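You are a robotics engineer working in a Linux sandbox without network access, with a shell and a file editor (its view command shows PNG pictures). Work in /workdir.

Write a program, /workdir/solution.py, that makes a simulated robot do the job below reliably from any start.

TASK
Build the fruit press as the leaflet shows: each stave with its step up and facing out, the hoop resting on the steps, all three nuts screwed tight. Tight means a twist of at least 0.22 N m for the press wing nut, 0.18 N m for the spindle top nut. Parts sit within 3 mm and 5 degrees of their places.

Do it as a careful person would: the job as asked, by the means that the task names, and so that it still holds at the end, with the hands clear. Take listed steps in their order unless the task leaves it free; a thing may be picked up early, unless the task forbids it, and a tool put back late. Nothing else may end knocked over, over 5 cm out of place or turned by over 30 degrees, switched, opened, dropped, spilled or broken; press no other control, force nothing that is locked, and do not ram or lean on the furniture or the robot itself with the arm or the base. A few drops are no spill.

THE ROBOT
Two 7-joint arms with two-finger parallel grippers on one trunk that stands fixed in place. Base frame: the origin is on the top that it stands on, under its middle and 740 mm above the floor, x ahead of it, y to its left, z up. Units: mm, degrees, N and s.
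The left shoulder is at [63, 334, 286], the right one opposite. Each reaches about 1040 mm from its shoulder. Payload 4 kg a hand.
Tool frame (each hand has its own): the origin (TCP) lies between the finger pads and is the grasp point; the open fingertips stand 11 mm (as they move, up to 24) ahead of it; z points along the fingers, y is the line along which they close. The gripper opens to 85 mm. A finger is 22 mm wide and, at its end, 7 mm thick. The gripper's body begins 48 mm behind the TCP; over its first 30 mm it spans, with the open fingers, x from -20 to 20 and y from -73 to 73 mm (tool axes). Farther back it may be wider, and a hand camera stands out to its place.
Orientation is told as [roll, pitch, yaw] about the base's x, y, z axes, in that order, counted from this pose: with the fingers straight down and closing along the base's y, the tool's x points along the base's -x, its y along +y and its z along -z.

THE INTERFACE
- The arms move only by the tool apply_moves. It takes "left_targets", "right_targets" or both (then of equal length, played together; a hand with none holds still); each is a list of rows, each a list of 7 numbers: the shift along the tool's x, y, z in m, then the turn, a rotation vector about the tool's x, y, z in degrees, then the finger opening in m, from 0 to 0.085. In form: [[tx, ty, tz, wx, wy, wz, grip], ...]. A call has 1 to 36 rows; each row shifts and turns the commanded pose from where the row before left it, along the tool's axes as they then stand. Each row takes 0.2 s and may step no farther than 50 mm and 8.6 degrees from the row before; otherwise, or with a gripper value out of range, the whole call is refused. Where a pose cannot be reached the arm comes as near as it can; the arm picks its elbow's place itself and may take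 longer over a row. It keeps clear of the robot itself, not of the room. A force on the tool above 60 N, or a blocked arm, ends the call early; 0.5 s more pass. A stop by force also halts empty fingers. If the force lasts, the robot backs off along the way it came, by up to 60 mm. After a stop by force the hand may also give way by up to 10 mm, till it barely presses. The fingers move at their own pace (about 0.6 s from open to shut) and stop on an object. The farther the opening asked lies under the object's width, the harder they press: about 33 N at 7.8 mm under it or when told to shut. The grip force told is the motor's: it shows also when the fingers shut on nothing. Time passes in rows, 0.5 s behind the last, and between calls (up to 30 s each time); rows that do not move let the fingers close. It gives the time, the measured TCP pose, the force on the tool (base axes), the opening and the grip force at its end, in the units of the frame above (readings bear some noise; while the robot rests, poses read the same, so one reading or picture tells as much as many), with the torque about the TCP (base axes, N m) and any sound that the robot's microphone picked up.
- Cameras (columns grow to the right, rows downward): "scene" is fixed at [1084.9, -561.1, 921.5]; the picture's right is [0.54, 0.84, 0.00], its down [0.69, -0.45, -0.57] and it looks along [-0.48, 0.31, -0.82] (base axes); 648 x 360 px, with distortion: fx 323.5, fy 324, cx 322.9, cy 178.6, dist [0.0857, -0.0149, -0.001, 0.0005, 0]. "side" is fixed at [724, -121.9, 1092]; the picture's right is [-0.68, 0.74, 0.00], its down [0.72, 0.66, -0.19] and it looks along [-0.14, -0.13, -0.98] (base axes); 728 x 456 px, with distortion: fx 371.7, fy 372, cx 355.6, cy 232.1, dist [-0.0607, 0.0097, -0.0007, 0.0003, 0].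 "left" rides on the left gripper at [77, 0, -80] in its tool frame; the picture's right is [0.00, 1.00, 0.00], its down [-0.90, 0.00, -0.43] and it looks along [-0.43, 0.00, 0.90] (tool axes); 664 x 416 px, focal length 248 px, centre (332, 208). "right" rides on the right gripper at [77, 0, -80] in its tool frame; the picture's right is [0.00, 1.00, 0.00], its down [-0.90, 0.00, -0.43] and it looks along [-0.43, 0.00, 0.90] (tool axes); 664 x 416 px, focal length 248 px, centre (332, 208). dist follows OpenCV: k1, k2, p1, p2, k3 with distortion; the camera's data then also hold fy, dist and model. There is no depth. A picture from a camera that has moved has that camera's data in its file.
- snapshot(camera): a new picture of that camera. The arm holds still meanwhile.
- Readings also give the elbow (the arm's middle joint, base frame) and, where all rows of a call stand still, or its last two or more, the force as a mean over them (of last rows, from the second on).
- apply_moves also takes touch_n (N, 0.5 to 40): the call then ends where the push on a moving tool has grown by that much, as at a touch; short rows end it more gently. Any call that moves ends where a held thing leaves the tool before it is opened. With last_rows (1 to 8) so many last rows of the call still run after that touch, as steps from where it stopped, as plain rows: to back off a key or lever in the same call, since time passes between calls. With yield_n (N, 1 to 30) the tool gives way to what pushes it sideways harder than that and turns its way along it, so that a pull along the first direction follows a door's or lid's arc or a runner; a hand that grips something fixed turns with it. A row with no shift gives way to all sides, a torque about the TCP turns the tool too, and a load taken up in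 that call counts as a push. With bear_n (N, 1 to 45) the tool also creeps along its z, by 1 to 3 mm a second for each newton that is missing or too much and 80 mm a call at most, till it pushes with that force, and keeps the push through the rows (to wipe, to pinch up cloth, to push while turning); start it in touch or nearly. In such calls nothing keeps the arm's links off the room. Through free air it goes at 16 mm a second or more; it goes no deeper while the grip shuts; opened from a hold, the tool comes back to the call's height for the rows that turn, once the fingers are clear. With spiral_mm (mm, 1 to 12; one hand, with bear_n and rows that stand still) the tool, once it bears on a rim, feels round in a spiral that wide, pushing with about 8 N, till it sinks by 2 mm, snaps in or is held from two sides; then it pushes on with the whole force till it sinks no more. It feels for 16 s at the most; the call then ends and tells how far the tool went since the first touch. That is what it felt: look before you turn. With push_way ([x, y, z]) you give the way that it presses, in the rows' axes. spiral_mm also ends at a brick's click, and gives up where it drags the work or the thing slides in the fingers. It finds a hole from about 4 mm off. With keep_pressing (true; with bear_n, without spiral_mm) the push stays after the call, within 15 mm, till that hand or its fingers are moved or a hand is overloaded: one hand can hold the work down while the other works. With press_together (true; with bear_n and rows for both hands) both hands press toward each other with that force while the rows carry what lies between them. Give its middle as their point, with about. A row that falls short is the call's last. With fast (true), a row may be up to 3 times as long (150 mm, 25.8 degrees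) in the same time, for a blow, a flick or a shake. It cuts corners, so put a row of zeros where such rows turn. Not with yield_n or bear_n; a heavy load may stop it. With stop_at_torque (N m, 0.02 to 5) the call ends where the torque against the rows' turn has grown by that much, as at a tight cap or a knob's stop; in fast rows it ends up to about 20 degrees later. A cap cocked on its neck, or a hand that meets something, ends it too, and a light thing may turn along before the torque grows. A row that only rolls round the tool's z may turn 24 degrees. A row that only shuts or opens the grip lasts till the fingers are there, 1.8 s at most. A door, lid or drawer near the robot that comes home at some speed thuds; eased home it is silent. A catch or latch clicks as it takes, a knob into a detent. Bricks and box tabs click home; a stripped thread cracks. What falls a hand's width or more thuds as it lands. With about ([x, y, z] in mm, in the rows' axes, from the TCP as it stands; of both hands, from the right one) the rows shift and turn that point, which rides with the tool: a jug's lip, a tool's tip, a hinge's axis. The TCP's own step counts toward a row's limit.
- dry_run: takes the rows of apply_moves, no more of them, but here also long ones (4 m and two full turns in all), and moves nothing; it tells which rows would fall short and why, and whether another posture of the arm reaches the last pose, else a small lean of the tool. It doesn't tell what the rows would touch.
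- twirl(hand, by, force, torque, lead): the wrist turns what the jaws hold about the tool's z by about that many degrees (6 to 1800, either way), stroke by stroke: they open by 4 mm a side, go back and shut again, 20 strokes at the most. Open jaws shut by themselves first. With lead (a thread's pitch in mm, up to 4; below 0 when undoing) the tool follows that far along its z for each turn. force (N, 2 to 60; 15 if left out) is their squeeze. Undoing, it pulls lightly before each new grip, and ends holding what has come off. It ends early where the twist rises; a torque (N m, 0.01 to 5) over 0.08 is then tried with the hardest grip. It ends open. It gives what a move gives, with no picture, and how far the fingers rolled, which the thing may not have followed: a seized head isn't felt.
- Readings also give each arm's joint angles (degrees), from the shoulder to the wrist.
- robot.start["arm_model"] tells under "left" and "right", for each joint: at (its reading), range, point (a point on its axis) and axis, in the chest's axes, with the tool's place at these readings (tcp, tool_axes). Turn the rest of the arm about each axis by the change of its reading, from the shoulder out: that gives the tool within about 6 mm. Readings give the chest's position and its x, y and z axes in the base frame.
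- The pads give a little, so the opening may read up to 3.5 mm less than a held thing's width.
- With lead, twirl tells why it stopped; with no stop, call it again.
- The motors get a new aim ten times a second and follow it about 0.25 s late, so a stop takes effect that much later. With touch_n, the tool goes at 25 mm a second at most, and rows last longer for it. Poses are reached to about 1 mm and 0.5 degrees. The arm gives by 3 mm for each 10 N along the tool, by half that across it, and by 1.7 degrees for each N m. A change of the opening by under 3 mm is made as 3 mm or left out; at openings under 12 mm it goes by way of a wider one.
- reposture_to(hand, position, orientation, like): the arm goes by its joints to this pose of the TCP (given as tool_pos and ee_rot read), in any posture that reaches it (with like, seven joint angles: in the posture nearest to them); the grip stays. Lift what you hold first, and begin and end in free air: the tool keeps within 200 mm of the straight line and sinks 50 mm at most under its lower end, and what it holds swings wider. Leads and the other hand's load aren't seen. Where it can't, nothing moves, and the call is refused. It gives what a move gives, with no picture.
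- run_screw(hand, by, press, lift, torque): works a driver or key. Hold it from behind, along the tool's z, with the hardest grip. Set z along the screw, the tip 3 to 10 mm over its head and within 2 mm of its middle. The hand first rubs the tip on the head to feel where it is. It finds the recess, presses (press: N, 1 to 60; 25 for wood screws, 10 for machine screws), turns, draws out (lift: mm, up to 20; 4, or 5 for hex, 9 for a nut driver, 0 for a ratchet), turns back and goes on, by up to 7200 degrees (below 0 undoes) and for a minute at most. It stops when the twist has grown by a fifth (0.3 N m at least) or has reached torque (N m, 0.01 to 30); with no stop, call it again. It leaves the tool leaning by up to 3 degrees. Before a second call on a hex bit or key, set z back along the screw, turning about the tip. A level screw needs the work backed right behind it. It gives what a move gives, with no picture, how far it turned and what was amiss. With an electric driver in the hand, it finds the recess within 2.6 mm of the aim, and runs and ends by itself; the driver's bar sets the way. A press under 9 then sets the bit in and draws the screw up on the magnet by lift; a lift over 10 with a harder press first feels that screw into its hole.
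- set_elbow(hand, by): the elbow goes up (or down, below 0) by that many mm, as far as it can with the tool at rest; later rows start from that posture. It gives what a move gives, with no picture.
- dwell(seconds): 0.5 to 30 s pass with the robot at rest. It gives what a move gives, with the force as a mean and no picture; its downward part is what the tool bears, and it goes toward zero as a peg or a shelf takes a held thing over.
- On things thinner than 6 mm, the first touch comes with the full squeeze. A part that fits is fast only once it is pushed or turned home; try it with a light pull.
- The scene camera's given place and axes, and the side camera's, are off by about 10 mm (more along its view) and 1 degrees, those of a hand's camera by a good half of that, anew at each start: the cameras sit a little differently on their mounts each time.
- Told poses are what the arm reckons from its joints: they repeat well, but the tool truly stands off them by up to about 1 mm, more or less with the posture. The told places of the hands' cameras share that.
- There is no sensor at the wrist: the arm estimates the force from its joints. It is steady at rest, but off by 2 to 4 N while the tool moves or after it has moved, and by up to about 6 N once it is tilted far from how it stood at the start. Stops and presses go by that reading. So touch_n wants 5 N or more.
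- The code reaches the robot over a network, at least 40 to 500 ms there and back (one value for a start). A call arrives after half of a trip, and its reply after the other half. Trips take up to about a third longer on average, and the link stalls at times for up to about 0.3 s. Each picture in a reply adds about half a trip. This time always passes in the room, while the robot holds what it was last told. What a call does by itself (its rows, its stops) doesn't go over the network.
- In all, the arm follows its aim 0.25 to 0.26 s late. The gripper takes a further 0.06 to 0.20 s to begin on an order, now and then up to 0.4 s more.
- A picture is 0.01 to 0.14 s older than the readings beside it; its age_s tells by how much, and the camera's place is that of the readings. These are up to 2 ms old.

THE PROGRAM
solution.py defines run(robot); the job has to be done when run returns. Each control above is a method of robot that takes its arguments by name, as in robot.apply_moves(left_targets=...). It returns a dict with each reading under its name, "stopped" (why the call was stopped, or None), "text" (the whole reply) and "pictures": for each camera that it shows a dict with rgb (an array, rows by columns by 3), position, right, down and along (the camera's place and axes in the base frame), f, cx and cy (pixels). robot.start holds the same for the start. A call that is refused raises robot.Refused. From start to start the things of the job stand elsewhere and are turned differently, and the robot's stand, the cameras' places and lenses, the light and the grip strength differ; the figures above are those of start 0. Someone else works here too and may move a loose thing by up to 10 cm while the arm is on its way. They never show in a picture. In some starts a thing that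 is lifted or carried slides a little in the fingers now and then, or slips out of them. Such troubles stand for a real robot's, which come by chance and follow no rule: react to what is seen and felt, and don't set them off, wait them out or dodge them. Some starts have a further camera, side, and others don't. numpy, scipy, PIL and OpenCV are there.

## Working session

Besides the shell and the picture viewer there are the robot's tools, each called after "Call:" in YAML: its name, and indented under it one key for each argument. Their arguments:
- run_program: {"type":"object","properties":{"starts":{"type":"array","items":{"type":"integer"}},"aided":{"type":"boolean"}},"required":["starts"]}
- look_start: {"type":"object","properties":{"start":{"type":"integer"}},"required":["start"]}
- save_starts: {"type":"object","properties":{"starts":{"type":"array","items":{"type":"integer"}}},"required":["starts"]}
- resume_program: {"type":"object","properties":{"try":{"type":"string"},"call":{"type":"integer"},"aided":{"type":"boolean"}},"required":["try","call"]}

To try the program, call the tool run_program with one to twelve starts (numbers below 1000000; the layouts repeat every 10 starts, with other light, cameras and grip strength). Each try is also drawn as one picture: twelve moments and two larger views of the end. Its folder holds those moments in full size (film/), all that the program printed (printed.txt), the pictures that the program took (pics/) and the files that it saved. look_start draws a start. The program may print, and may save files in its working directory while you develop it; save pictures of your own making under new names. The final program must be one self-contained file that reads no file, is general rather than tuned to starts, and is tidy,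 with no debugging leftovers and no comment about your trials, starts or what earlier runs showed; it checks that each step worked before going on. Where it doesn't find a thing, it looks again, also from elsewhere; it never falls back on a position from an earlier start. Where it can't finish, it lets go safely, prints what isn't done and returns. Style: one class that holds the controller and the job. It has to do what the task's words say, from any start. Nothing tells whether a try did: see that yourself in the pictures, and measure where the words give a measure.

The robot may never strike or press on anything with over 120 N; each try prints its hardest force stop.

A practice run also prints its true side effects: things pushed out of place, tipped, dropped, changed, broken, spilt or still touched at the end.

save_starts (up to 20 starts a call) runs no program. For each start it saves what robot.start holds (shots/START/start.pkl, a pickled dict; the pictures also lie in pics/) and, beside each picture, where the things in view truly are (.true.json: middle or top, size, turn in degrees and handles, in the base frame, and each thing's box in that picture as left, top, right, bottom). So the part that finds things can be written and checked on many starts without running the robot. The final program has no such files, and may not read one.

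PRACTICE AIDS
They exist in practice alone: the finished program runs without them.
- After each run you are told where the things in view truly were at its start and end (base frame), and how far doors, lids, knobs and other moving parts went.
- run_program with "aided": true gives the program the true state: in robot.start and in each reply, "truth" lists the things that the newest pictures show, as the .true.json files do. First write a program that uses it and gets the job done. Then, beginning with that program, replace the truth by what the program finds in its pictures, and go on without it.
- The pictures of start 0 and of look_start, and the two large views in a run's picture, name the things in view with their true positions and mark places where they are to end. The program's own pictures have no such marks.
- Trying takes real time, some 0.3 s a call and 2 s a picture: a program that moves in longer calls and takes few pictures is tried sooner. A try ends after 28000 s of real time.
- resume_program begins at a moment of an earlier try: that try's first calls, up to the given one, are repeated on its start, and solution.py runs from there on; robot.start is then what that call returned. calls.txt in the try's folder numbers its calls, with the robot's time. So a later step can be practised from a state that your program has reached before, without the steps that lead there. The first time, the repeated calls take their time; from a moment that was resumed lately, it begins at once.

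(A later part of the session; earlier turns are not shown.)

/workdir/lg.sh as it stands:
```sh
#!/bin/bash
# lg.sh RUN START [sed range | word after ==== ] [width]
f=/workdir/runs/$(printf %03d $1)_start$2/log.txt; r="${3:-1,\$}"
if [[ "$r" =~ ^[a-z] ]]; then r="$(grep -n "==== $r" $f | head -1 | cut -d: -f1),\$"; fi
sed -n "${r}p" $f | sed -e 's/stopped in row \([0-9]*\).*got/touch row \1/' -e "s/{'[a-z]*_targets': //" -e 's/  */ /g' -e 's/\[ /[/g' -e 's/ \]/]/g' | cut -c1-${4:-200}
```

Call:
run_program:
  starts: [40,41,42,43,44,45,46,47,48,49]

```text
start 40: the program ran to its end; ended at 1455 s after 609 calls; force stops 0; side effects: none; picture: runs/021_start40/film.png
truly, at the start (base frame, mm): fruit press base middle [559.0, -186.0, 102.0], turned 5.0 degrees; slotted foot ring middle [828.0, -163.0, 17.0], turned 3.0 degrees; oak press stave middle [161.0, -260.0, 59.0], turned 0.0 degrees; oak press stave middle [213.0, -260.0, 59.0], turned 0.0 degrees; oak press stave middle [265.0, -260.0, 59.0], turned 0.0 degrees; oak press stave middle [317.0, -260.0, 59.0], turned 0.0 degrees; oak press stave middle [369.0, -260.0, 59.0], turned 0.0 degrees; oak press stave middle [161.0, -190.0, 59.0], turned 0.0 degrees; oak press stave middle [213.0, -190.0, 59.0], turned 0.0 degrees; oak press stave middle [265.0, -190.0, 59.0], turned 0.0 degrees; oak press stave middle [317.0, -190.0, 59.0], turned 0.0 degrees; oak press stave middle [369.0, -190.0, 59.0], turned 0.0 degrees; press basket hoop middle [776.0, -316.0, 21.0], turned 3.0 degrees; pressing plunger middle [931.0, -268.0, 54.0], turned 3.0 degrees; press beam with spindle middle [265.0, -118.0, 75.0], turned 0.0 degrees; press turning bar middle [265.0, -335.0, 24.0], turned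 0.0 degrees
truly, at the end (base frame, mm): fruit press base middle [558.0, -186.0, 102.0], turned 5.0 degrees; slotted foot ring middle [557.0, -175.0, 39.0], turned -175.0 degrees; oak press stave middle [603.0, -155.0, 81.0], turned 113.0 degrees; oak press stave middle [561.0, -225.0, 81.0], turned 5.0 degrees; oak press stave middle [511.0, -194.0, 81.0], turned -67.0 degrees; oak press stave middle [531.0, -218.0, 81.0], turned -30.0 degrees; oak press stave middle [582.0, -132.0, 81.0], turned 149.0 degrees; oak press stave middle [508.0, -164.0, 81.0], turned -103.0 degrees; oak press stave middle [553.0, -125.0, 81.0], turned -175.0 degrees; oak press stave middle [524.0, -137.0, 81.0], turned -139.0 degrees; oak press stave middle [590.0, -213.0, 81.0], turned 41.0 degrees; oak press stave middle [605.0, -186.0, 81.0], turned 77.0 degrees; press basket hoop middle [557.0, -174.0, 131.0], turned -12.0 degrees; pressing plunger middle [556.0, -175.0, 76.0], turned -31.0 degrees; press beam with spindle middle [558.0, -175.0, 192.0], turned -175.0 degrees; press turning bar middle [558.0, -175.0, 236.0], turned 5.0 degrees
Setback with the wing nut: the hand was stopped on its way.
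Setback with the wing nut: the hand was stopped on its way.
The press is built and its three nuts are tight.

start 41: the program ran to its end; ended at 1223 s after 537 calls; force stops 0; side effects: none; picture: runs/021_start41/film.png
truly, at the start (base frame, mm): fruit press base middle [559.0, -176.0, 102.0], turned 3.0 degrees; slotted foot ring middle [835.0, -156.0, 17.0], turned -2.0 degrees; oak press stave middle [161.0, -260.0, 59.0], turned 0.0 degrees; oak press stave middle [213.0, -260.0, 59.0], turned 0.0 degrees; oak press stave middle [265.0, -260.0, 59.0], turned 0.0 degrees; oak press stave middle [317.0, -260.0, 59.0], turned 0.0 degrees; oak press stave middle [369.0, -260.0, 59.0], turned 0.0 degrees; oak press stave middle [161.0, -190.0, 59.0], turned 0.0 degrees; oak press stave middle [213.0, -190.0, 59.0], turned 0.0 degrees; oak press stave middle [265.0, -190.0, 59.0], turned 0.0 degrees; oak press stave middle [317.0, -190.0, 59.0], turned 0.0 degrees; oak press stave middle [369.0, -190.0, 59.0], turned 0.0 degrees; press basket hoop middle [789.0, -335.0, 21.0], turned 160.0 degrees; pressing plunger middle [929.0, -269.0, 54.0], turned -2.0 degrees; press beam with spindle middle [265.0, -118.0, 75.0], turned 0.0 degrees; press turning bar middle [197.0, -352.0, 14.0], turned -9.0 degrees
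truly, at the end (base frame, mm): fruit press base middle [559.0, -176.0, 102.0], turned 3.0 degrees; slotted foot ring middle [559.0, -166.0, 39.0], turned -177.0 degrees; oak press stave middle [606.0, -148.0, 81.0], turned 111.0 degrees; oak press stave middle [562.0, -216.0, 81.0], turned 3.0 degrees; oak press stave middle [513.0, -183.0, 81.0], turned -69.0 degrees; oak press stave middle [532.0, -207.0, 81.0], turned -33.0 degrees; oak press stave middle [586.0, -123.0, 81.0], turned 147.0 degrees; oak press stave middle [511.0, -153.0, 81.0], turned -105.0 degrees; oak press stave middle [557.0, -116.0, 81.0], turned -177.0 degrees; oak press stave middle [528.0, -127.0, 81.0], turned -141.0 degrees; oak press stave middle [591.0, -205.0, 81.0], turned 39.0 degrees; oak press stave middle [608.0, -178.0, 81.0], turned 75.0 degrees; press basket hoop middle [559.0, -167.0, 131.0], turned 123.0 degrees; pressing plunger middle [559.0, -167.0, 76.0], turned 42.0 degrees; press beam with spindle middle [558.0, -166.0, 192.0], turned -177.0 degrees; press turning bar middle [196.0, -351.0, 14.0], turned -9.0 degrees
Setback with the ring: the hand was stopped on its way.
Setback with the wing nut: the fingers did not get hold of it.
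Setback with the wing nut: the fingers did not get hold of it.
Setback with the wing nut: the hand was stopped on its way.
Setback with the wing nut: it is nowhere to be seen.
Setback with the wing nut: found no clear way for the hand.
Setback with the wing nut: found no clear way for the hand.
Setback with the wing nut: found no clear way for the hand.
Setback with the wing nut: found no clear way for the hand.
Setback with the wing nut: found no clear way for the hand.
Setback with the wing nut: found no clear way for the hand.
Setback with the wing nut: found no clear way for the hand.
Setback with the wing nut: found no clear way for the hand.
Giving up: the wing nut would not go in.
Not in place: wing nut, bar, top nut.

start 42: the program ran to its end; ended at 1871 s after 719 calls; force stops 0; side effects: none; picture: runs/021_start42/film.png
truly, at the start (base frame, mm): fruit press base middle [563.0, -202.0, 102.0], turned -5.0 degrees; slotted foot ring middle [837.0, -151.0, 17.0], turned -2.0 degrees; oak press stave middle [158.0, -245.0, 59.0], turned 2.0 degrees; oak press stave middle [210.0, -243.0, 59.0], turned 2.0 degrees; oak press stave middle [262.0, -241.0, 59.0], turned 2.0 degrees; oak press stave middle [314.0, -239.0, 59.0], turned 2.0 degrees; oak press stave middle [366.0, -237.0, 59.0], turned 2.0 degrees; oak press stave middle [156.0, -175.0, 59.0], turned 2.0 degrees; oak press stave middle [208.0, -173.0, 59.0], turned 2.0 degrees; oak press stave middle [260.0, -171.0, 59.0], turned 2.0 degrees; oak press stave middle [312.0, -169.0, 59.0], turned 2.0 degrees; oak press stave middle [364.0, -167.0, 59.0], turned 2.0 degrees; press basket hoop middle [771.0, -298.0, 21.0], turned -2.0 degrees; pressing plunger middle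 [972.0, -347.0, 54.0], turned -5.0 degrees; press beam with spindle middle [257.0, -99.0, 75.0], turned 2.0 degrees; press turning bar middle [258.0, -350.0, 14.0], turned 36.0 degrees
truly, at the end (base frame, mm): fruit press base middle [564.0, -199.0, 102.0], turned -7.0 degrees; slotted foot ring middle [565.0, -189.0, 39.0], turned 173.0 degrees; oak press stave middle [614.0, -179.0, 81.0], turned 101.0 degrees; oak press stave middle [572.0, -139.0, 81.0], turned 173.0 degrees; oak press stave middle [531.0, -225.0, 81.0], turned -43.0 degrees; oak press stave middle [600.0, -152.0, 81.0], turned 137.0 degrees; oak press stave middle [520.0, -167.0, 81.0], turned -115.0 degrees; oak press stave middle [559.0, -238.0, 81.0], turned -7.0 degrees; oak press stave middle [516.0, -198.0, 81.0], turned -79.0 degrees; oak press stave middle [542.0, -145.0, 81.0], turned -151.0 degrees; oak press stave middle [589.0, -233.0, 81.0], turned 29.0 degrees; oak press stave middle [610.0, -210.0, 81.0], turned 65.0 degrees; press basket hoop middle [565.0, -189.0, 131.0], turned -30.0 degrees; pressing plunger middle [566.0, -188.0, 76.0], turned 127.0 degrees; press beam with spindle middle [566.0, -188.0, 192.0], turned 172.0 degrees; press turning bar middle [566.0, -188.0, 236.0], turned -7.0 degrees
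Setback with the wing nut: the fingers did not get hold of it.
Setback with the wing nut: the hand was stopped on its way.
Setback with the wing nut: found no clear way for the hand.
Setback with the bar: it is not where it was seen.
The press is built and its three nuts are tight.

start 43: the program ran to its end; ended at 1797 s after 693 calls; force stops 0; side effects: none; picture: runs/021_start43/film.png
truly, at the start (base frame, mm): fruit press base middle [554.0, -171.0, 102.0], turned -1.0 degrees; slotted foot ring middle [815.0, -147.0, 17.0], turned 0.0 degrees; oak press stave middle [159.0, -250.0, 59.0], turned -5.0 degrees; oak press stave middle [211.0, -254.0, 59.0], turned -5.0 degrees; oak press stave middle [263.0, -259.0, 59.0], turned -5.0 degrees; oak press stave middle [315.0, -263.0, 59.0], turned -5.0 degrees; oak press stave middle [367.0, -268.0, 59.0], turned -5.0 degrees; oak press stave middle [165.0, -180.0, 59.0], turned -5.0 degrees; oak press stave middle [217.0, -185.0, 59.0], turned -5.0 degrees; oak press stave middle [269.0, -189.0, 59.0], turned -5.0 degrees; oak press stave middle [321.0, -194.0, 59.0], turned -5.0 degrees; oak press stave middle [373.0, -198.0, 59.0], turned -5.0 degrees; press basket hoop middle [782.0, -354.0, 21.0], turned 14.0 degrees; pressing plunger middle [946.0, -342.0, 54.0], turned 96.0 degrees; press beam with spindle middle [275.0, -117.0, 75.0], turned -5.0 degrees; press turning bar middle [257.0, -334.0, 24.0], turned -5.0 degrees
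truly, at the end (base frame, mm): fruit press base middle [554.0, -170.0, 102.0], turned -1.0 degrees; slotted foot ring middle [555.0, -158.0, 39.0], turned 179.0 degrees; oak press stave middle [602.0, -143.0, 81.0], turned 107.0 degrees; oak press stave middle [556.0, -108.0, 81.0], turned 179.0 degrees; oak press stave middle [585.0, -119.0, 81.0], turned 143.0 degrees; oak press stave middle [524.0, -198.0, 81.0], turned -37.0 degrees; oak press stave middle [508.0, -142.0, 81.0], turned -109.0 degrees; oak press stave middle [554.0, -208.0, 81.0], turned -1.0 degrees; oak press stave middle [507.0, -173.0, 81.0], turned -73.0 degrees; oak press stave middle [526.0, -117.0, 81.0], turned -145.0 degrees; oak press stave middle [584.0, -199.0, 81.0], turned 35.0 degrees; oak press stave middle [593.0, -232.0, 50.0], turned 91.0 degrees; press basket hoop middle [556.0, -158.0, 131.0], turned -8.0 degrees; pressing plunger middle [555.0, -158.0, 76.0], turned 55.0 degrees; press beam with spindle middle [555.0, -159.0, 192.0], turned -1.0 degrees; press turning bar middle [555.0, -159.0, 236.0], turned 179.0 degrees
Setback with the wing nut: the fingers did not get hold of it.
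The press is built and its three nuts are tight.

start 44: the program ran to its end; ended at 1666 s after 610 calls; force stops 0; side effects: none; picture: runs/021_start44/film.png
truly, at the start (base frame, mm): fruit press base middle [550.0, -180.0, 102.0], turned 0.0 degrees; slotted foot ring middle [833.0, -149.0, 17.0], turned 2.0 degrees; oak press stave middle [165.0, -264.0, 59.0], turned 2.0 degrees; oak press stave middle [217.0, -263.0, 59.0], turned 2.0 degrees; oak press stave middle [269.0, -261.0, 59.0], turned 2.0 degrees; oak press stave middle [321.0, -260.0, 59.0], turned 2.0 degrees; oak press stave middle [373.0, -258.0, 59.0], turned 2.0 degrees; oak press stave middle [163.0, -194.0, 59.0], turned 2.0 degrees; oak press stave middle [215.0, -193.0, 59.0], turned 2.0 degrees; oak press stave middle [267.0, -191.0, 59.0], turned 2.0 degrees; oak press stave middle [319.0, -190.0, 59.0], turned 2.0 degrees; oak press stave middle [371.0, -188.0, 59.0], turned 2.0 degrees; press basket hoop middle [718.0, -360.0, 18.0], turned -107.0 degrees; pressing plunger middle [935.0, -256.0, 54.0], turned 2.0 degrees; press beam with spindle middle [265.0, -119.0, 75.0], turned 2.0 degrees; press turning bar middle [249.0, -349.0, 20.0], turned -102.0 degrees
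truly, at the end (base frame, mm): fruit press base middle [550.0, -180.0, 102.0], turned 0.0 degrees; slotted foot ring middle [551.0, -168.0, 39.0], turned 180.0 degrees; oak press stave middle [598.0, -153.0, 81.0], turned 108.0 degrees; oak press stave middle [551.0, -118.0, 81.0], turned 180.0 degrees; oak press stave middle [580.0, -127.0, 81.0], turned 144.0 degrees; oak press stave middle [521.0, -208.0, 81.0], turned -36.0 degrees; oak press stave middle [503.0, -152.0, 81.0], turned -108.0 degrees; oak press stave middle [551.0, -218.0, 81.0], turned 0.0 degrees; oak press stave middle [503.0, -183.0, 81.0], turned -72.0 degrees; oak press stave middle [521.0, -128.0, 81.0], turned -144.0 degrees; oak press stave middle [580.0, -208.0, 81.0], turned 36.0 degrees; oak press stave middle [598.0, -184.0, 81.0], turned 72.0 degrees; press basket hoop middle [551.0, -168.0, 131.0], turned -27.0 degrees; pressing plunger middle [550.0, -168.0, 76.0], turned 162.0 degrees; press beam with spindle middle [551.0, -168.0, 192.0], turned 0.0 degrees; press turning bar middle [550.0, -168.0, 236.0], turned 0.0 degrees
The press is built and its three nuts are tight.

start 45: the program ran to its end; ended at 894 s after 349 calls; force stops 0; side effects: none; picture: runs/021_start45/film.png
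truly, at the start (base frame, mm): fruit press base middle [550.0, -180.0, 102.0], turned 0.0 degrees; slotted foot ring middle [825.0, -156.0, 17.0], turned 0.0 degrees; oak press stave middle [166.0, -255.0, 59.0], turned -1.0 degrees; oak press stave middle [218.0, -256.0, 59.0], turned -1.0 degrees; oak press stave middle [270.0, -257.0, 59.0], turned -1.0 degrees; oak press stave middle [322.0, -258.0, 59.0], turned -1.0 degrees; oak press stave middle [374.0, -258.0, 59.0], turned -1.0 degrees; oak press stave middle [167.0, -185.0, 59.0], turned -1.0 degrees; oak press stave middle [219.0, -186.0, 59.0], turned -1.0 degrees; oak press stave middle [271.0, -187.0, 59.0], turned -1.0 degrees; oak press stave middle [323.0, -188.0, 59.0], turned -1.0 degrees; oak press stave middle [375.0, -188.0, 59.0], turned -1.0 degrees; press basket hoop middle [683.0, -353.0, 18.0], turned 169.0 degrees; pressing plunger middle [827.0, -276.0, 54.0], turned -81.0 degrees; press beam with spindle middle [272.0, -115.0, 75.0], turned -1.0 degrees; press turning bar middle [324.0, -389.0, 14.0], turned 158.0 degrees
truly, at the end (base frame, mm): fruit press base middle [550.0, -180.0, 102.0], turned 0.0 degrees; slotted foot ring middle [551.0, -170.0, 39.0], turned -180.0 degrees; oak press stave middle [598.0, -154.0, 81.0], turned 108.0 degrees; oak press stave middle [550.0, -119.0, 81.0], turned -180.0 degrees; oak press stave middle [522.0, -210.0, 81.0], turned -36.0 degrees; oak press stave middle [580.0, -129.0, 81.0], turned 144.0 degrees; oak press stave middle [503.0, -154.0, 81.0], turned -108.0 degrees; oak press stave middle [551.0, -219.0, 81.0], turned 0.0 degrees; oak press stave middle [503.0, -185.0, 81.0], turned -72.0 degrees; oak press stave middle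 [522.0, -129.0, 81.0], turned -144.0 degrees; oak press stave middle [580.0, -211.0, 81.0], turned 36.0 degrees; oak press stave middle [599.0, -185.0, 81.0], turned 72.0 degrees; press basket hoop middle [552.0, -170.0, 131.0], turned -70.0 degrees; pressing plunger middle [551.0, -171.0, 76.0], turned -61.0 degrees; press beam with spindle middle [551.0, -169.0, 192.0], turned -180.0 degrees; press turning bar middle [324.0, -389.0, 14.0], turned 158.0 degrees
Setback with the wing nut: the fingers did not get hold of it.
Setback with the wing nut: the hand was stopped on its way.
Setback with the wing nut: the hand was stopped on its way.
Setback with the wing nut: the fingers did not get hold of it.
Setback with the wing nut: no grip brings it to its place.
Setback with the wing nut: no grip brings it to its place.
Setback with the wing nut: no grip brings it to its place.
Setback with the wing nut: no grip brings it to its place.
Setback with the wing nut: no grip brings it to its place.
Setback with the wing nut: no grip brings it to its place.
Setback with the wing nut: no grip brings it to its place.
Setback with the wing nut: no grip brings it to its place.
Giving up: the wing nut would not go in.
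Not in place: wing nut, wing nut, bar, top nut.

start 46: the program ran to its end; ended at 27 s after 13 calls; force stops 0; side effects: none; picture: runs/021_start46/film.png
truly, at the start (base frame, mm): fruit press base middle [376.0, 124.0, 102.0], turned 42.0 degrees; slotted foot ring middle [564.0, 338.0, 17.0], turned 41.0 degrees; oak press stave middle [126.0, -210.0, 59.0], turned 41.0 degrees; oak press stave middle [165.0, -175.0, 59.0], turned 41.0 degrees; oak press stave middle [204.0, -141.0, 59.0], turned 41.0 degrees; oak press stave middle [242.0, -106.0, 59.0], turned 41.0 degrees; oak press stave middle [281.0, -72.0, 59.0], turned 41.0 degrees; oak press stave middle [79.0, -157.0, 59.0], turned 41.0 degrees; oak press stave middle [118.0, -123.0, 59.0], turned 41.0 degrees; oak press stave middle [157.0, -89.0, 59.0], turned 41.0 degrees; oak press stave middle [196.0, -54.0, 59.0], turned 41.0 degrees; oak press stave middle [235.0, -20.0, 59.0], turned 41.0 degrees; press basket hoop middle [616.0, 158.0, 21.0], turned -136.0 degrees; pressing plunger middle [788.0, 326.0, 52.0], turned 126.0 degrees; press beam with spindle middle [109.0, -35.0, 75.0], turned 41.0 degrees; press turning bar middle [384.0, -151.0, 14.0], turned 42.0 degrees
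truly, at the end (base frame, mm): fruit press base middle [376.0, 124.0, 102.0], turned 42.0 degrees; slotted foot ring middle [564.0, 338.0, 17.0], turned 41.0 degrees; oak press stave middle [126.0, -210.0, 59.0], turned 41.0 degrees; oak press stave middle [165.0, -175.0, 59.0], turned 41.0 degrees; oak press stave middle [204.0, -141.0, 59.0], turned 41.0 degrees; oak press stave middle [242.0, -106.0, 59.0], turned 41.0 degrees; oak press stave middle [281.0, -72.0, 59.0], turned 41.0 degrees; oak press stave middle [79.0, -157.0, 59.0], turned 41.0 degrees; oak press stave middle [118.0, -123.0, 59.0], turned 41.0 degrees; oak press stave middle [157.0, -89.0, 59.0], turned 41.0 degrees; oak press stave middle [196.0, -54.0, 59.0], turned 41.0 degrees; oak press stave middle [235.0, -20.0, 59.0], turned 41.0 degrees; press basket hoop middle [616.0, 158.0, 21.0], turned -136.0 degrees; pressing plunger middle [788.0, 326.0, 52.0], turned 126.0 degrees; press beam with spindle middle [109.0, -35.0, 75.0], turned 41.0 degrees; press turning bar middle [384.0, -151.0, 14.0], turned 42.0 degrees
Leaving out a picture: found no clear way for the hand.
Leaving out a picture: found no clear way for the hand.
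Giving up: got no picture of the table.
Not in place: ring, stave, stave, stave, stave, stave, stave, stave, stave, stave, stave, hoop, plunger, beam, wing nut, wing nut, bar, top nut.

start 47: the program ran to its end; ended at 1498 s after 644 calls; force stops 0; side effects: none; picture: runs/021_start47/film.png
truly, at the start (base frame, mm): fruit press base middle [549.0, -194.0, 102.0], turned -10.0 degrees; slotted foot ring middle [850.0, -171.0, 17.0], turned 169.0 degrees; oak press stave middle [164.0, -245.0, 59.0], turned -1.0 degrees; oak press stave middle [216.0, -245.0, 59.0], turned -1.0 degrees; oak press stave middle [268.0, -246.0, 59.0], turned -1.0 degrees; oak press stave middle [320.0, -246.0, 59.0], turned -1.0 degrees; oak press stave middle [372.0, -247.0, 59.0], turned -1.0 degrees; oak press stave middle [164.0, -175.0, 59.0], turned -1.0 degrees; oak press stave middle [216.0, -175.0, 59.0], turned -1.0 degrees; oak press stave middle [268.0, -176.0, 59.0], turned -1.0 degrees; oak press stave middle [320.0, -176.0, 59.0], turned -1.0 degrees; oak press stave middle [372.0, -177.0, 59.0], turned -1.0 degrees; press basket hoop middle [764.0, -324.0, 21.0], turned -1.0 degrees; pressing plunger middle [985.0, -341.0, 52.0], turned -64.0 degrees; press beam with spindle middle [269.0, -104.0, 75.0], turned -1.0 degrees; press turning bar middle [267.0, -321.0, 24.0], turned -1.0 degrees
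truly, at the end (base frame, mm): fruit press base middle [550.0, -193.0, 102.0], turned -10.0 degrees; slotted foot ring middle [551.0, -181.0, 39.0], turned 170.0 degrees; oak press stave middle [601.0, -174.0, 81.0], turned 98.0 degrees; oak press stave middle [560.0, -132.0, 81.0], turned 170.0 degrees; oak press stave middle [588.0, -147.0, 81.0], turned 134.0 degrees; oak press stave middle [516.0, -216.0, 81.0], turned -46.0 degrees; oak press stave middle [508.0, -158.0, 81.0], turned -118.0 degrees; oak press stave middle [543.0, -231.0, 81.0], turned -10.0 degrees; oak press stave middle [502.0, -188.0, 81.0], turned -82.0 degrees; oak press stave middle [530.0, -136.0, 81.0], turned -154.0 degrees; oak press stave middle [573.0, -226.0, 81.0], turned 26.0 degrees; oak press stave middle [596.0, -205.0, 81.0], turned 62.0 degrees; press basket hoop middle [552.0, -181.0, 131.0], turned -12.0 degrees; pressing plunger middle [551.0, -180.0, 76.0], turned -35.0 degrees; press beam with spindle middle [551.0, -182.0, 192.0], turned 170.0 degrees; press turning bar middle [552.0, -182.0, 236.0], turned 170.0 degrees
Setback with the ring: found no clear way for the hand.
Setback with the plunger: found no clear way for the hand.
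The press is built and its three nuts are tight.

start 48: the program ran to its end; ended at 1797 s after 726 calls; force stops 0; side effects: none; picture: runs/021_start48/film.png
truly, at the start (base frame, mm): fruit press base middle [550.0, -180.0, 102.0], turned 0.0 degrees; slotted foot ring middle [874.0, -155.0, 17.0], turned 170.0 degrees; oak press stave middle [161.0, -260.0, 59.0], turned 0.0 degrees; oak press stave middle [213.0, -260.0, 59.0], turned 0.0 degrees; oak press stave middle [265.0, -260.0, 59.0], turned 0.0 degrees; oak press stave middle [317.0, -260.0, 59.0], turned 0.0 degrees; oak press stave middle [369.0, -260.0, 59.0], turned 0.0 degrees; oak press stave middle [161.0, -190.0, 59.0], turned 0.0 degrees; oak press stave middle [213.0, -190.0, 59.0], turned 0.0 degrees; oak press stave middle [265.0, -190.0, 59.0], turned 0.0 degrees; oak press stave middle [317.0, -190.0, 59.0], turned 0.0 degrees; oak press stave middle [369.0, -190.0, 59.0], turned 0.0 degrees; press basket hoop middle [753.0, -334.0, 21.0], turned -40.0 degrees; pressing plunger middle [984.0, -359.0, 52.0], turned 62.0 degrees; press beam with spindle middle [265.0, -118.0, 75.0], turned 0.0 degrees; press turning bar middle [237.0, -347.0, 20.0], turned -124.0 degrees
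truly, at the end (base frame, mm): fruit press base middle [549.0, -177.0, 102.0], turned -2.0 degrees; slotted foot ring middle [549.0, -166.0, 39.0], turned 178.0 degrees; oak press stave middle [596.0, -152.0, 81.0], turned 106.0 degrees; oak press stave middle [550.0, -116.0, 81.0], turned 178.0 degrees; oak press stave middle [579.0, -126.0, 81.0], turned 142.0 degrees; oak press stave middle [518.0, -205.0, 81.0], turned -37.0 degrees; oak press stave middle [501.0, -149.0, 81.0], turned -110.0 degrees; oak press stave middle [547.0, -216.0, 81.0], turned -2.0 degrees; oak press stave middle [500.0, -180.0, 81.0], turned -74.0 degrees; oak press stave middle [520.0, -125.0, 81.0], turned -146.0 degrees; oak press stave middle [577.0, -207.0, 81.0], turned 34.0 degrees; oak press stave middle [596.0, -182.0, 81.0], turned 70.0 degrees; press basket hoop middle [549.0, -165.0, 131.0], turned -40.0 degrees; pressing plunger middle [548.0, -166.0, 76.0], turned 88.0 degrees; press beam with spindle middle [548.0, -166.0, 192.0], turned 178.0 degrees; press turning bar middle [548.0, -166.0, 236.0], turned 178.0 degrees
Setback with the plunger: it is nowhere to be seen.
Setback with the plunger: it is nowhere to be seen.
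Setback with the plunger: the arm was stopped on its way.
Setback with the wing nut: the fingers did not get hold of it.
Setback with the wing nut: the fingers did not get hold of it.
The press is built and its three nuts are tight.

start 49: the program ran to its end; ended at 1006 s after 427 calls; force stops 0; side effects: none; picture: runs/021_start49/film.png
truly, at the start (base frame, mm): fruit press base middle [374.0, 122.0, 102.0], turned 44.0 degrees; slotted foot ring middle [552.0, 332.0, 17.0], turned 45.0 degrees; oak press stave middle [151.0, -218.0, 59.0], turned 46.0 degrees; oak press stave middle [188.0, -180.0, 59.0], turned 46.0 degrees; oak press stave middle [224.0, -143.0, 59.0], turned 46.0 degrees; oak press stave middle [260.0, -106.0, 59.0], turned 46.0 degrees; oak press stave middle [297.0, -69.0, 59.0], turned 46.0 degrees; oak press stave middle [101.0, -169.0, 59.0], turned 46.0 degrees; oak press stave middle [137.0, -132.0, 59.0], turned 46.0 degrees; oak press stave middle [174.0, -94.0, 59.0], turned 46.0 degrees; oak press stave middle [210.0, -57.0, 59.0], turned 46.0 degrees; oak press stave middle [246.0, -20.0, 59.0], turned 46.0 degrees; press basket hoop middle [616.0, 183.0, 21.0], turned 45.0 degrees; pressing plunger middle [747.0, 371.0, 51.0], turned 47.0 degrees; press beam with spindle middle [122.0, -44.0, 75.0], turned 46.0 degrees; press turning bar middle [298.0, -217.0, 14.0], turned 56.0 degrees
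truly, at the end (base frame, mm): fruit press base middle [374.0, 122.0, 102.0], turned 44.0 degrees; slotted foot ring middle [366.0, 130.0, 39.0], turned 44.0 degrees; oak press stave middle [359.0, 179.0, 81.0], turned -172.0 degrees; oak press stave middle [389.0, 174.0, 81.0], turned 152.0 degrees; oak press stave middle [373.0, 81.0, 81.0], turned 8.0 degrees; oak press stave middle [415.0, 122.0, 81.0], turned 80.0 degrees; oak press stave middle [400.0, 94.0, 81.0], turned 44.0 degrees; oak press stave middle [342.0, 86.0, 81.0], turned -28.0 degrees; oak press stave middle [331.0, 166.0, 81.0], turned -136.0 degrees; oak press stave middle [317.0, 139.0, 81.0], turned -100.0 degrees; oak press stave middle [321.0, 108.0, 81.0], turned -64.0 degrees; oak press stave middle [411.0, 152.0, 81.0], turned 116.0 degrees; press basket hoop middle [616.0, 183.0, 21.0], turned 45.0 degrees; pressing plunger middle [747.0, 371.0, 51.0], turned 47.0 degrees; press beam with spindle middle [122.0, -44.0, 75.0], turned 46.0 degrees; press turning bar middle [298.0, -216.0, 14.0], turned 56.0 degrees
Leaving out a picture: found no clear way for the hand.
Leaving out a picture: found no clear way for the hand.
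Setback with the ring: it slipped out of the fingers.
Setback with the ring: no grip brings it to its place.
Setback with the stave: the hand was stopped on its way.
Looking from elsewhere: found no clear way for the hand.
Looking from elsewhere: found no clear way for the hand.
Looking from elsewhere: found no clear way for the hand.
Looking from elsewhere: found no clear way for the hand.
Looking from elsewhere: found no clear way for the hand.
Looking from elsewhere: found no clear way for the hand.
Looking from elsewhere: found no clear way for the hand.
Looking from elsewhere: found no clear way for the hand.
Looking from elsewhere: found no clear way for the hand.
Looking from elsewhere: found no clear way for the hand.
Looking from elsewhere: found no clear way for the hand.
Looking from elsewhere: found no clear way for the hand.
Setback with the hoop: found no clear way for the hand.
Setback with the hoop: found no clear way for the hand.
Setback with the hoop: found no clear way for the hand.
Setback with the hoop: found no clear way for the hand.
Setback with the hoop: found no clear way for the hand.
Setback with the hoop: found no clear way for the hand.
Setback with the hoop: found no clear way for the hand.
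Setback with the hoop: found no clear way for the hand.
Setback with the hoop: found no clear way for the hand.
Setback with the hoop: found no clear way for the hand.
Setback with the hoop: found no clear way for the hand.
Setback with the hoop: found no clear way for the hand.
Giving up: the hoop would not go in.
Not in place: hoop, plunger, beam, wing nut, wing nut, bar, top nut.
```

```bash
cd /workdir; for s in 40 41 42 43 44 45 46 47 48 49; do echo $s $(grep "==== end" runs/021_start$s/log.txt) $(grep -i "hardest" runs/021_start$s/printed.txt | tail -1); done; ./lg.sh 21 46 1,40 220
```

```text
40 ==== end 1454.8 real 2820 cpu 208
41 ==== end 1223.2 real 1949 cpu 268
42 ==== end 1870.4 real 3371 cpu 314
43 ==== end 1796.7 real 3499 cpu 288
44 ==== end 1665.7 real 3094 cpu 261
45 ==== end 893.6 real 1344 cpu 209
46 ==== end 27.3 real 42 cpu 8
47 ==== end 1498.1 real 2863 cpu 236
48 ==== end 1797.1 real 3168 cpu 332
49 ==== end 1006.0 real 1594 cpu 227
#1 t3.2 r first_survey.travel 4 at [444.6 -114.9 400.4] [0.1 -0.1 0.] F [-0.3 -1.1 -1.5] Tz 0.03 gap 85.2 0.0 J [11 20 -29 68 9 95 143]
#2 t7.9 l travel.swing_to at [482.4 250.8 399.5] [-0.1 0. 0.] F [0.1 -0.3 -0.6] Tz -0.07 gap 85.2 0.0 J [9 16 -2 70 0 93 169]
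#3 t8.8 l first_survey.travel 1 at [482.3 250.8 399.5] [-0.1 0. 0.] F [0.1 -0.2 -0.4] Tz -0.07 gap 85.2 0.1 J [9 16 -2 70 0 94 169]
#4 t9.6 l overview.travel 1 at [482.3 250.8 399.4] [-0.1 0.1 0.] F [0.1 -0.3 -0.6] Tz -0.06 gap 85.2 0.0 J [9 16 -2 70 0 94 169]
#5 t10.9 l overview.travel 1 at [482.3 250.8 399.5] [-0.1 0.1 0.] F [0.1 -0.2 -0.5] Tz -0.06 gap 85.2 0.0 J [9 16 -2 70 0 94 169]
#6 t12.2 l overview.travel 1 at [482.3 250.8 399.5] [-0.1 0.1 0.] F [0.1 -0.3 -0.4] Tz -0.07 gap 85.2 0.1 J [9 16 -2 70 0 94 169]
#7 t13.6 l overview.travel 1 at [482.3 250.8 399.4] [-0.1 0.1 0.] F [0.1 -0.3 -0.5] Tz -0.07 gap 85.2 0.0 J [9 16 -2 70 0 94 169]
#8 t14.9 l overview.travel 1 at [482.1 250.9 419.9] [-0.1 0. 0.] F [1.1 -0.1 -0.2] Tz -0.08 gap 85.2 0.0 J [9 16 -2 66 1 97 169]
Leaving out a picture: found no clear way for the hand.
#9 t16.7 l overview.travel 1 at [482.1 250.9 419.6] [-0.1 0.1 0.] F [1.1 0. 0.] Tz -0.07 gap 85.2 0.2 J [9 16 -2 66 1 97 169]
#10 t18.1 l overview.travel 1 at [482.1 250.9 419.6] [-0.1 0.1 0.] F [1.2 -0.1 0.] Tz -0.07 gap 85.2 0.1 J [9 16 -2 66 1 97 169]
#11 t19.4 l overview.travel 1 at [482.1 250.9 419.6] [-0.1 0.1 0.] F [1. -0.1 0.1] Tz -0.07 gap 85.2 0.1 J [9 16 -2 66 1 97 169]
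#12 t20.8 l overview.travel 1 at [482.1 250.9 419.6] [-0.1 0.1 0.] F [1.1 -0.2 0.] Tz -0.07 gap 85.2 0.0 J [9 16 -2 66 1 97 169]
Leaving out a picture: found no clear way for the hand.
Giving up: got no picture of the table.
#13 t27.3 l clear_away.travel 27 at [387.7 565.2 400.3] [-0.2 0. -144.8] F [0.5 -1.7 -1.] Tz 0.11 gap 85.2 0.1 J [-6 14 40 76 -8 93 10]
Not in place: ring, stave, stave, stave, stave, stave, stave, stave, stave, stave, stave, hoop, plunger, beam, wing nut, wing nut, bar, top nut.
==== end 27.3 real 42 cpu 8
```

```bash
cd /workdir; for s in 40 41 42 43 44 45 47 48 49; do echo $s $(grep "LOWERED\|LANDED" runs/021_start$s/log.txt | sed -e 's/LOWERED //; s/LANDED //; s/calls //; s/ \[.*//; s/True/+/; s/False/-/; s/stave/s/' | tr -d ' ' | tr '\n' ' '); done; grep -h "facing margin" runs/021_*/log.txt | awk '{print $3}' | sort -n | tr '\n' ' '; echo; grep -h "wedge_tight" -A1 runs/021_start4[02]/log.txt | sed -e 's/  */ /g' | cut -c1-190 | grep -v "^--" | head -50
```

```text
40 ring+2 s+3 s+1 s+1 s+1 s+1 s+1 s+1 s+1 s+1 s+1 hoop+1 plunger+1 beam+1 wingnut+2 wingnut+2 bar+41 topnut+2
41 ring+2 s+13 s+1 s+1 s+1 s+1 s+1 s+1 s+1 s+1 s+5 hoop+1 plunger+1 beam+1 wingnut+2
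42 ring+6 s+1 s+3 s+1 s+1 s+1 s+1 s+1 s+1 s+13 s+1 hoop+1 plunger+1 beam+1 wingnut+6 wingnut+4 bar+1 topnut+2
43 ring+3 s+1 s+3 s+11 s+1 s+6 s+7 s+17 s+2 s+1 s+1 hoop+1 plunger+1 beam+1 wingnut+2 wingnut+2 bar+24 topnut-2 topnut+2
44 ring+2 s+1 s+1 s+1 s+1 s+1 s+1 s+1 s+1 s+1 s+1 hoop+1 plunger+1 beam+1 wingnut+2 wingnut+2 bar+1 topnut+4
45 ring+2 s+2 s+1 s+1 s+1 s+1 s+1 s+1 s+11 s+1 s+1 hoop+1 plunger+1 beam+1
47 ring+2 s+1 s+1 s+1 s+1 s+1 s+1 s+1 s+17 s+2 s+1 hoop+1 plunger+1 beam+1 wingnut+4 wingnut+2 bar+25 topnut+2
48 ring+16 s+1 s+2 s+1 s+1 s+1 s+2 s+1 s+1 s+1 s+1 hoop+1 plunger+1 beam+1 wingnut+2 wingnut+2 bar+2 topnut+6
49 ring+3 s+1 s+2 s+2 s+1 s+1 s+1 s+1 s+13 s-56 s+11 s+1
-0.01 0.00 0.01 0.04 0.04 0.05 0.05 0.06 0.06 0.07 0.07 0.08 0.08 0.08 0.08 0.09 0.09 0.09 0.09 0.09 0.09 0.09 0.10 0.10 0.10 0.10 0.10 0.10 0.10 0.10 0.10 0.10 0.10 0.10 0.10 0.10 0.11 0.11 0.11 0.11 0.11 0.12 0.12 0.12 0.12 0.12 0.12 0.12 0.12 0.12 0.12 0.12 0.12 0.13 0.13 0.13 0.13 0.13 0.13 0.13 0.13 0.13 0.14 0.14 0.14 0.14 0.14 0.15 0.15 0.15 0.15 0.15 0.15 0.15 0.15 0.16 0.16 0.17 0.17 0.17 0.18 0.18 0.18 0.18 0.18 0.19 0.19 0.20 0.22 0.23 0.26 0.29 0.29 
#342 t776.9 r screw.wedge_tight 7 at [ 475.4 -182. 215.1] [ 0.2 -0.1 -36.3] F [1.3 1.6 0.1] Tz -0.05 gap 56.5 0.0 J [ 10 24 -13 95 6 62 119]
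#343 t778.2 r wedge_tight.set_fingers 1 at [ 475.4 -181.7 215.1] [ 0.2 -0.1 -36.3] F [1.4 2.2 0.9] Tz -0.11 gap 16.6 33.4 J [ 10 24 -13 95 6 62 119]
#344 t779.4 r wedge_tight.set_fingers 1 at [ 475.4 -181.7 215. ] [ 0.2 -0.1 -36.4] F [1.3 1.4 0.4] Tz -0.08 gap 55.4 0.1 J [ 10 24 -13 95 6 62 119]
#345 t780.6 r screw.wedge_tight 3 at [ 475.3 -181.2 214.9] [ 0.1 -0.1 -56.6] F [ 1.8 0.8 -1.1] Tz -0.23 gap 55.4 0.2 J [ 14 23 -9 95 4 62 100]
#346 t781.9 r wedge_tight.set_fingers 1 at [ 475.3 -181.4 215. ] [ 0.1 -0.1 -56.5] F [ 1.7 0.6 -0.9] Tz -0.23 gap 17.6 33.5 J [ 13 23 -9 95 4 62 100]
#347 t783.1 r wedge_tight.set_fingers 1 at [ 475.3 -181.4 215. ] [ 0.1 -0.1 -56.5] F [ 1.9 0.8 -1.1] Tz -0.22 gap 56.5 0.1 J [ 13 23 -9 95 4 62 100]
#348 t784.2 r screw.wedge_tight 3 at [ 475.7 -181.7 215.4] [ 0. -0.1 -76.5] F [ 1.8 1.9 -0.3] Tz -0.12 gap 56.5 0.2 J [16 23 -4 95 2 62 82]
#349 t785.4 r wedge_tight.set_fingers 1 at [ 475.5 -181.6 215. ] [ -0.1 -0.1 -76.5] F [1. 1.7 0. ] Tz -0.19 gap 16.9 31.4 J [16 23 -4 95 2 62 82]
#350 t786.6 r wedge_tight.set_fingers 1 at [ 475.5 -181.6 215. ] [ -0.1 -0.1 -76.5] F [1.9 2. 0. ] Tz -0.18 gap 55.4 0.0 J [16 23 -4 95 2 62 82]
#351 t787.7 r screw.wedge_tight 3 at [ 475.6 -182.1 215.6] [ -0.2 -0.1 -96.4] F [ 1. 1.1 -1.3] Tz -0.11 gap 56.2 0.0 J [21 23 2 95 -1 62 65]
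#352 t789.1 r wedge_tight.set_fingers 1 at [ 475.6 -181.8 214.8] [ -0.2 -0.1 -96.3] F [ 0.6 1.6 -0.5] Tz -0.09 gap 16.6 29.7 J [21 23 2 95 -1 62 65]
#353 t790.2 r wedge_tight.set_fingers 1 at [ 475.6 -181.8 214.7] [ -0.2 -0.1 -96.3] F [ 1.2 0.9 -0.8] Tz -0.09 gap 55.4 0.1 J [21 23 2 95 -1 62 65]
#354 t791.4 r screw.wedge_tight 3 at [ 475.7 -181.8 214.7] [ -0.2 -0.1 -116.5] F [ 2. 0.5 -0.3] Tz -0.18 gap 55.4 0.0 J [23 23 6 95 -3 62 47]
#355 t792.6 r wedge_tight.set_fingers 1 at [ 475.5 -181.9 214.5] [ -0.2 -0.2 -116.5] F [ 0.8 -0.2 -0.7] Tz -0.17 gap 16.6 30.9 J [24 23 6 95 -3 62 46]
#356 t793.7 r wedge_tight.set_fingers 1 at [ 475.6 -181.6 214.7] [ -0.2 -0.2 -116.5] F [ 1.6 1. -0.7] Tz -0.08 gap 55.4 0.0 J [24 23 6 95 -3 62 46]
#357 t794.9 r screw.wedge_tight 3 at [ 475.6 -182. 215.5] [ 0. -0.2 -136.4] F [ 1.7 1.4 -0.2] Tz -0.11 gap 55.4 0.1 J [26 23 10 95 -4 62 28]
#358 t796.1 r wedge_tight.set_fingers 1 at [ 475.5 -181.6 215.3] [ 0.1 -0.2 -136.3] F [1.4 2.1 0.1] Tz -0.1 gap 16.6 29.6 J [27 23 10 95 -4 62 28]
#359 t797.7 r wedge_tight.set_fingers 1 at [ 475.6 -181.9 215.3] [ 0.1 -0.2 -136.4] F [1.8 1.1 0.2] Tz -0.08 gap 56.2 0.0 J [27 23 10 95 -4 62 28]
#360 t798.7 r screw.rise 2 at [ 475.4 -181.9 260.2] [ 0.1 -0.1 -136.3] F [ 1.8 0.9 -1.3] Tz -0.04 gap 56.2 0.0 J [27 20 10 90 -4 70 28]
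#373 t822.4 r screw.wedge_tight 7 at [ 475.6 -181.4 214.7] [ -0.2 -0.1 -28.8] F [ 1.3 1.4 -0.1] Tz -0.1 gap 56.5 0.1 J [ 6 25 -20 95 9 62 123]
#374 t823.8 r wedge_tight.set_fingers 1 at [ 475.5 -181.6 214.8] [ -0.3 -0.1 -28.4] F [ 1.7 1.2 -0.7] Tz 0.05 gap 16.9 33.3 J [ 6 25 -20 95 9 62 123]
#375 t825.0 r wedge_tight.set_fingers 1 at [ 475.5 -181.5 214.7] [ -0.3 -0.1 -28.9] F [ 1.2 1.4 -0.8] Tz -0.14 gap 56.2 0.1 J [ 6 25 -20 95 9 62 123]
#376 t826.1 r screw.wedge_tight 3 at [ 475.2 -182.1 215.2] [ 0. 0. -49.] F [1.9 2. 0.3] Tz -0.13 gap 56.2 0.0 J [ 9 24 -15 95 7 62 105]
#377 t827.3 r wedge_tight.set_fingers 1 at [ 475.2 -181.5 215.4] [ 0. 0. -48.] F [1. 1.4 0.7] Tz 0.37 gap 17.3 34.1 J [ 9 24 -16 95 7 62 106]
#378 t828.4 r wedge_tight.set_fingers 1 at [ 475.5 -181.9 214.5] [ 0. 0. -49.] F [1.9 2. 0.3] Tz -0.15 gap 56.5 0.2 J [ 9 24 -15 95 7 62 105]
#379 t829.6 r screw.wedge_tight 3 at [ 475.4 -181.8 215.1] [ 0. 0. -68.8] F [ 1.1 1.2 -0.2] Tz -0.12 gap 56.5 0.1 J [ 12 24 -11 95 5 62 87]
#380 t830.7 r wedge_tight.set_fingers 1 at [ 475.3 -181.6 215.1] [ 0. 0. -67.2] F [ 0.9 1.8 -0.2] Tz 0.72 gap 24.1 33.4 J [ 12 24 -11 95 5 62 88]
#381 t831.9 r wedge_tight.set_fingers 1 at [ 475.4 -182. 214.9] [ -0.1 0. -68.9] F [ 1. 1.8 -0.8] Tz -0.17 gap 55.4 0.2 J [ 12 24 -11 95 5 62 87]
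#382 t832.9 r screw.rise 2 at [ 475.7 -181.8 260.1] [ 0.1 0. -69. ] F [ 1.1 1.9 -1.3] Tz -0.19 gap 55.4 0.2 J [ 11 21 -11 90 4 70 88]
#469 t1127.4 r screw.wedge_tight 7 at [ 638.6 -167.8 215. ] [ 0. -0.3 -29.9] F [ 1.1 2. -0.1] Tz 0.02 gap 56.5 0.1 J [ 12 44 -8 58 6 78 131]
#470 t1128.6 r wedge_tight.set_fingers 1 at [ 638.4 -167.7 214.6] [ -0.1 -0.2 -29.7] F [1.2 1.5 0.5] Tz 0.18 gap 16.9 32.5 J [ 12 44 -8 58 6 78 131]
#471 t1129.7 r wedge_tight.set_fingers 1 at [ 638.4 -167.7 214.6] [ -0.1 -0.2 -30.2] F [1.6 2. 0.4] Tz -0.07 gap 55.4 0.1 J [ 12 44 -8 58 6 78 131]
#472 t1130.9 r screw.wedge_tight 3 at [ 639. -168. 215.] [ -0.1 -0.2 -50. ] F [1.3 1.6 0.1] Tz 0.02 gap 56.2 0.0 J [ 14 44 -4 57 3 78 113]
#473 t1132.0 r wedge_tight.set_fingers 1 at [ 638.6 -167.8 215. ] [ -0.1 -0.2 -48.9] F [0.9 0.7 0.1] Tz 0.56 gap 17.6 33.7 J [ 14 44 -4 57 3 78 114]
#474 t1133.2 r wedge_tight.set_fingers 1 at [ 638.6 -167.8 215. ] [ -0.1 -0.2 -50. ] F [0.9 1.6 0.9] Tz -0.05 gap 56.5 0.0 J [ 14 44 -4 57 3 78 113]
#475 t1134.4 r screw.wedge_tight 3 at [ 638.9 -167.2 214.9] [ 0. -0.2 -69.9] F [1.1 1.6 0.3] Tz -0.15 gap 56.5 0.1 J [16 44 2 57 -1 78 95]
#476 t1136.0 r wedge_tight.set_fingers 1 at [ 638.7 -168. 215.1] [ 0. -0.2 -68.3] F [2. 0.4 0.6] Tz 0.97 gap 24.1 33.7 J [16 44 1 58 -1 78 97]
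#477 t1137.2 r wedge_tight.set_fingers 1 at [ 638.5 -167.9 215. ] [ 0. -0.2 -70.1] F [0.1 1.9 0.5] Tz -0.13 gap 56.2 0.1 J [16 44 2 58 -1 78 95]
#478 t1138.2 r screw.rise 2 at [ 638.4 -168.2 259.9] [ 0.1 -0.2 -70.1] F [ 1.7 2.3 -0.7] Tz -0.12 gap 56.2 0.1 J [16 43 2 52 -1 86 95]
#424 t1050.9 r screw.wedge_tight 7 at [ 483.6 -181.5 215.4] [ 0. -0.2 -154.3] F [ 1.1 -1.5 -1.7] Tz 0.09 gap 55.9 0.1 J [ 11 25 -12 93 5 63 2]
#425 t1052.9 r wedge_tight.set_fingers 1 at [ 482.3 -179.1 216. ] [ -0.2 -0.1 -154.5] F [ 0.8 3.3 -1.2] Tz 0.12 gap 41.6 25.8 J [ 11 25 -12 93 5 63 1]
#426 t1054.2 r wedge_tight.set_fingers 1 at [ 482.9 -181.2 216.1] [ -0.2 -0.1 -154.5] F [ 1.8 0.4 -1.3] Tz 0.07 gap 55.9 0.0 J [ 11 24 -12 93 5 63 2]
#427 t1055.5 r screw.wedge_tight 3 at [ 483.4 -180.9 215.6] [ -0.1 -0.1 -136.5] F [ 0.8 -0.7 0.4] Tz 0.05 gap 55.9 0.0 J [ 8 25 -16 93 7 63 18]
#428 t1057.1 r wedge_tight.set_fingers 1 at [ 482.6 -178.6 216.2] [ -0.3 0. -136.4] F [0.3 3.5 2. ] Tz 0.04 gap 16.5 25.2 J [ 8 25 -16 93 7 63 18]
#429 t1058.8 r wedge_tight.set_fingers 1 at [ 482.6 -178.6 216.1] [ -0.3 0. -136.4] F [ 2.3 -0.1 0.3] Tz 0.02 gap 55.6 0.0 J [ 8 25 -16 93 7 63 18]
#430 t1060.1 r screw.wedge_tight 3 at [ 483.8 -181.1 215.4] [ 0. 0.1 -156.6] F [2. 0.8 0.3] Tz 0.12 gap 55.6 0.1 J [ 12 24 -11 94 5 62 0]
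#431 t1061.6 r wedge_tight.set_fingers 1 at [ 483.1 -178.8 215.7] [ -0.2 0.2 -156.2] F [0.2 4.7 0.4] Tz 0.07 gap 16.5 22.7 J [ 12 24 -11 94 5 62 0]
#432 t1063.0 r wedge_tight.set_fingers 1 at [ 483.7 -180.8 215.9] [ -0.2 0.2 -156.7] F [1. 0. 0.4] Tz -0.02 gap 55.6 0.2 J [ 11 24 -11 94 5 62 0]
#433 t1064.3 r screw.wedge_tight 3 at [ 483.8 -180.9 215.6] [ -0.2 0. -176.6] F [ 1. 0. -0.7] Tz 0.08 gap 55.6 0.2 J [ 15 24 -6 94 3 62 -18]
#434 t1065.6 r wedge_tight.set_fingers 1 at [ 483.9 -179. 215.6] [ -0.4 0. -176.3] F [ 2.5 2.6 -1.4] Tz 0.14 gap 16.5 22.7 J [ 15 24 -6 94 3 62 -18]
```

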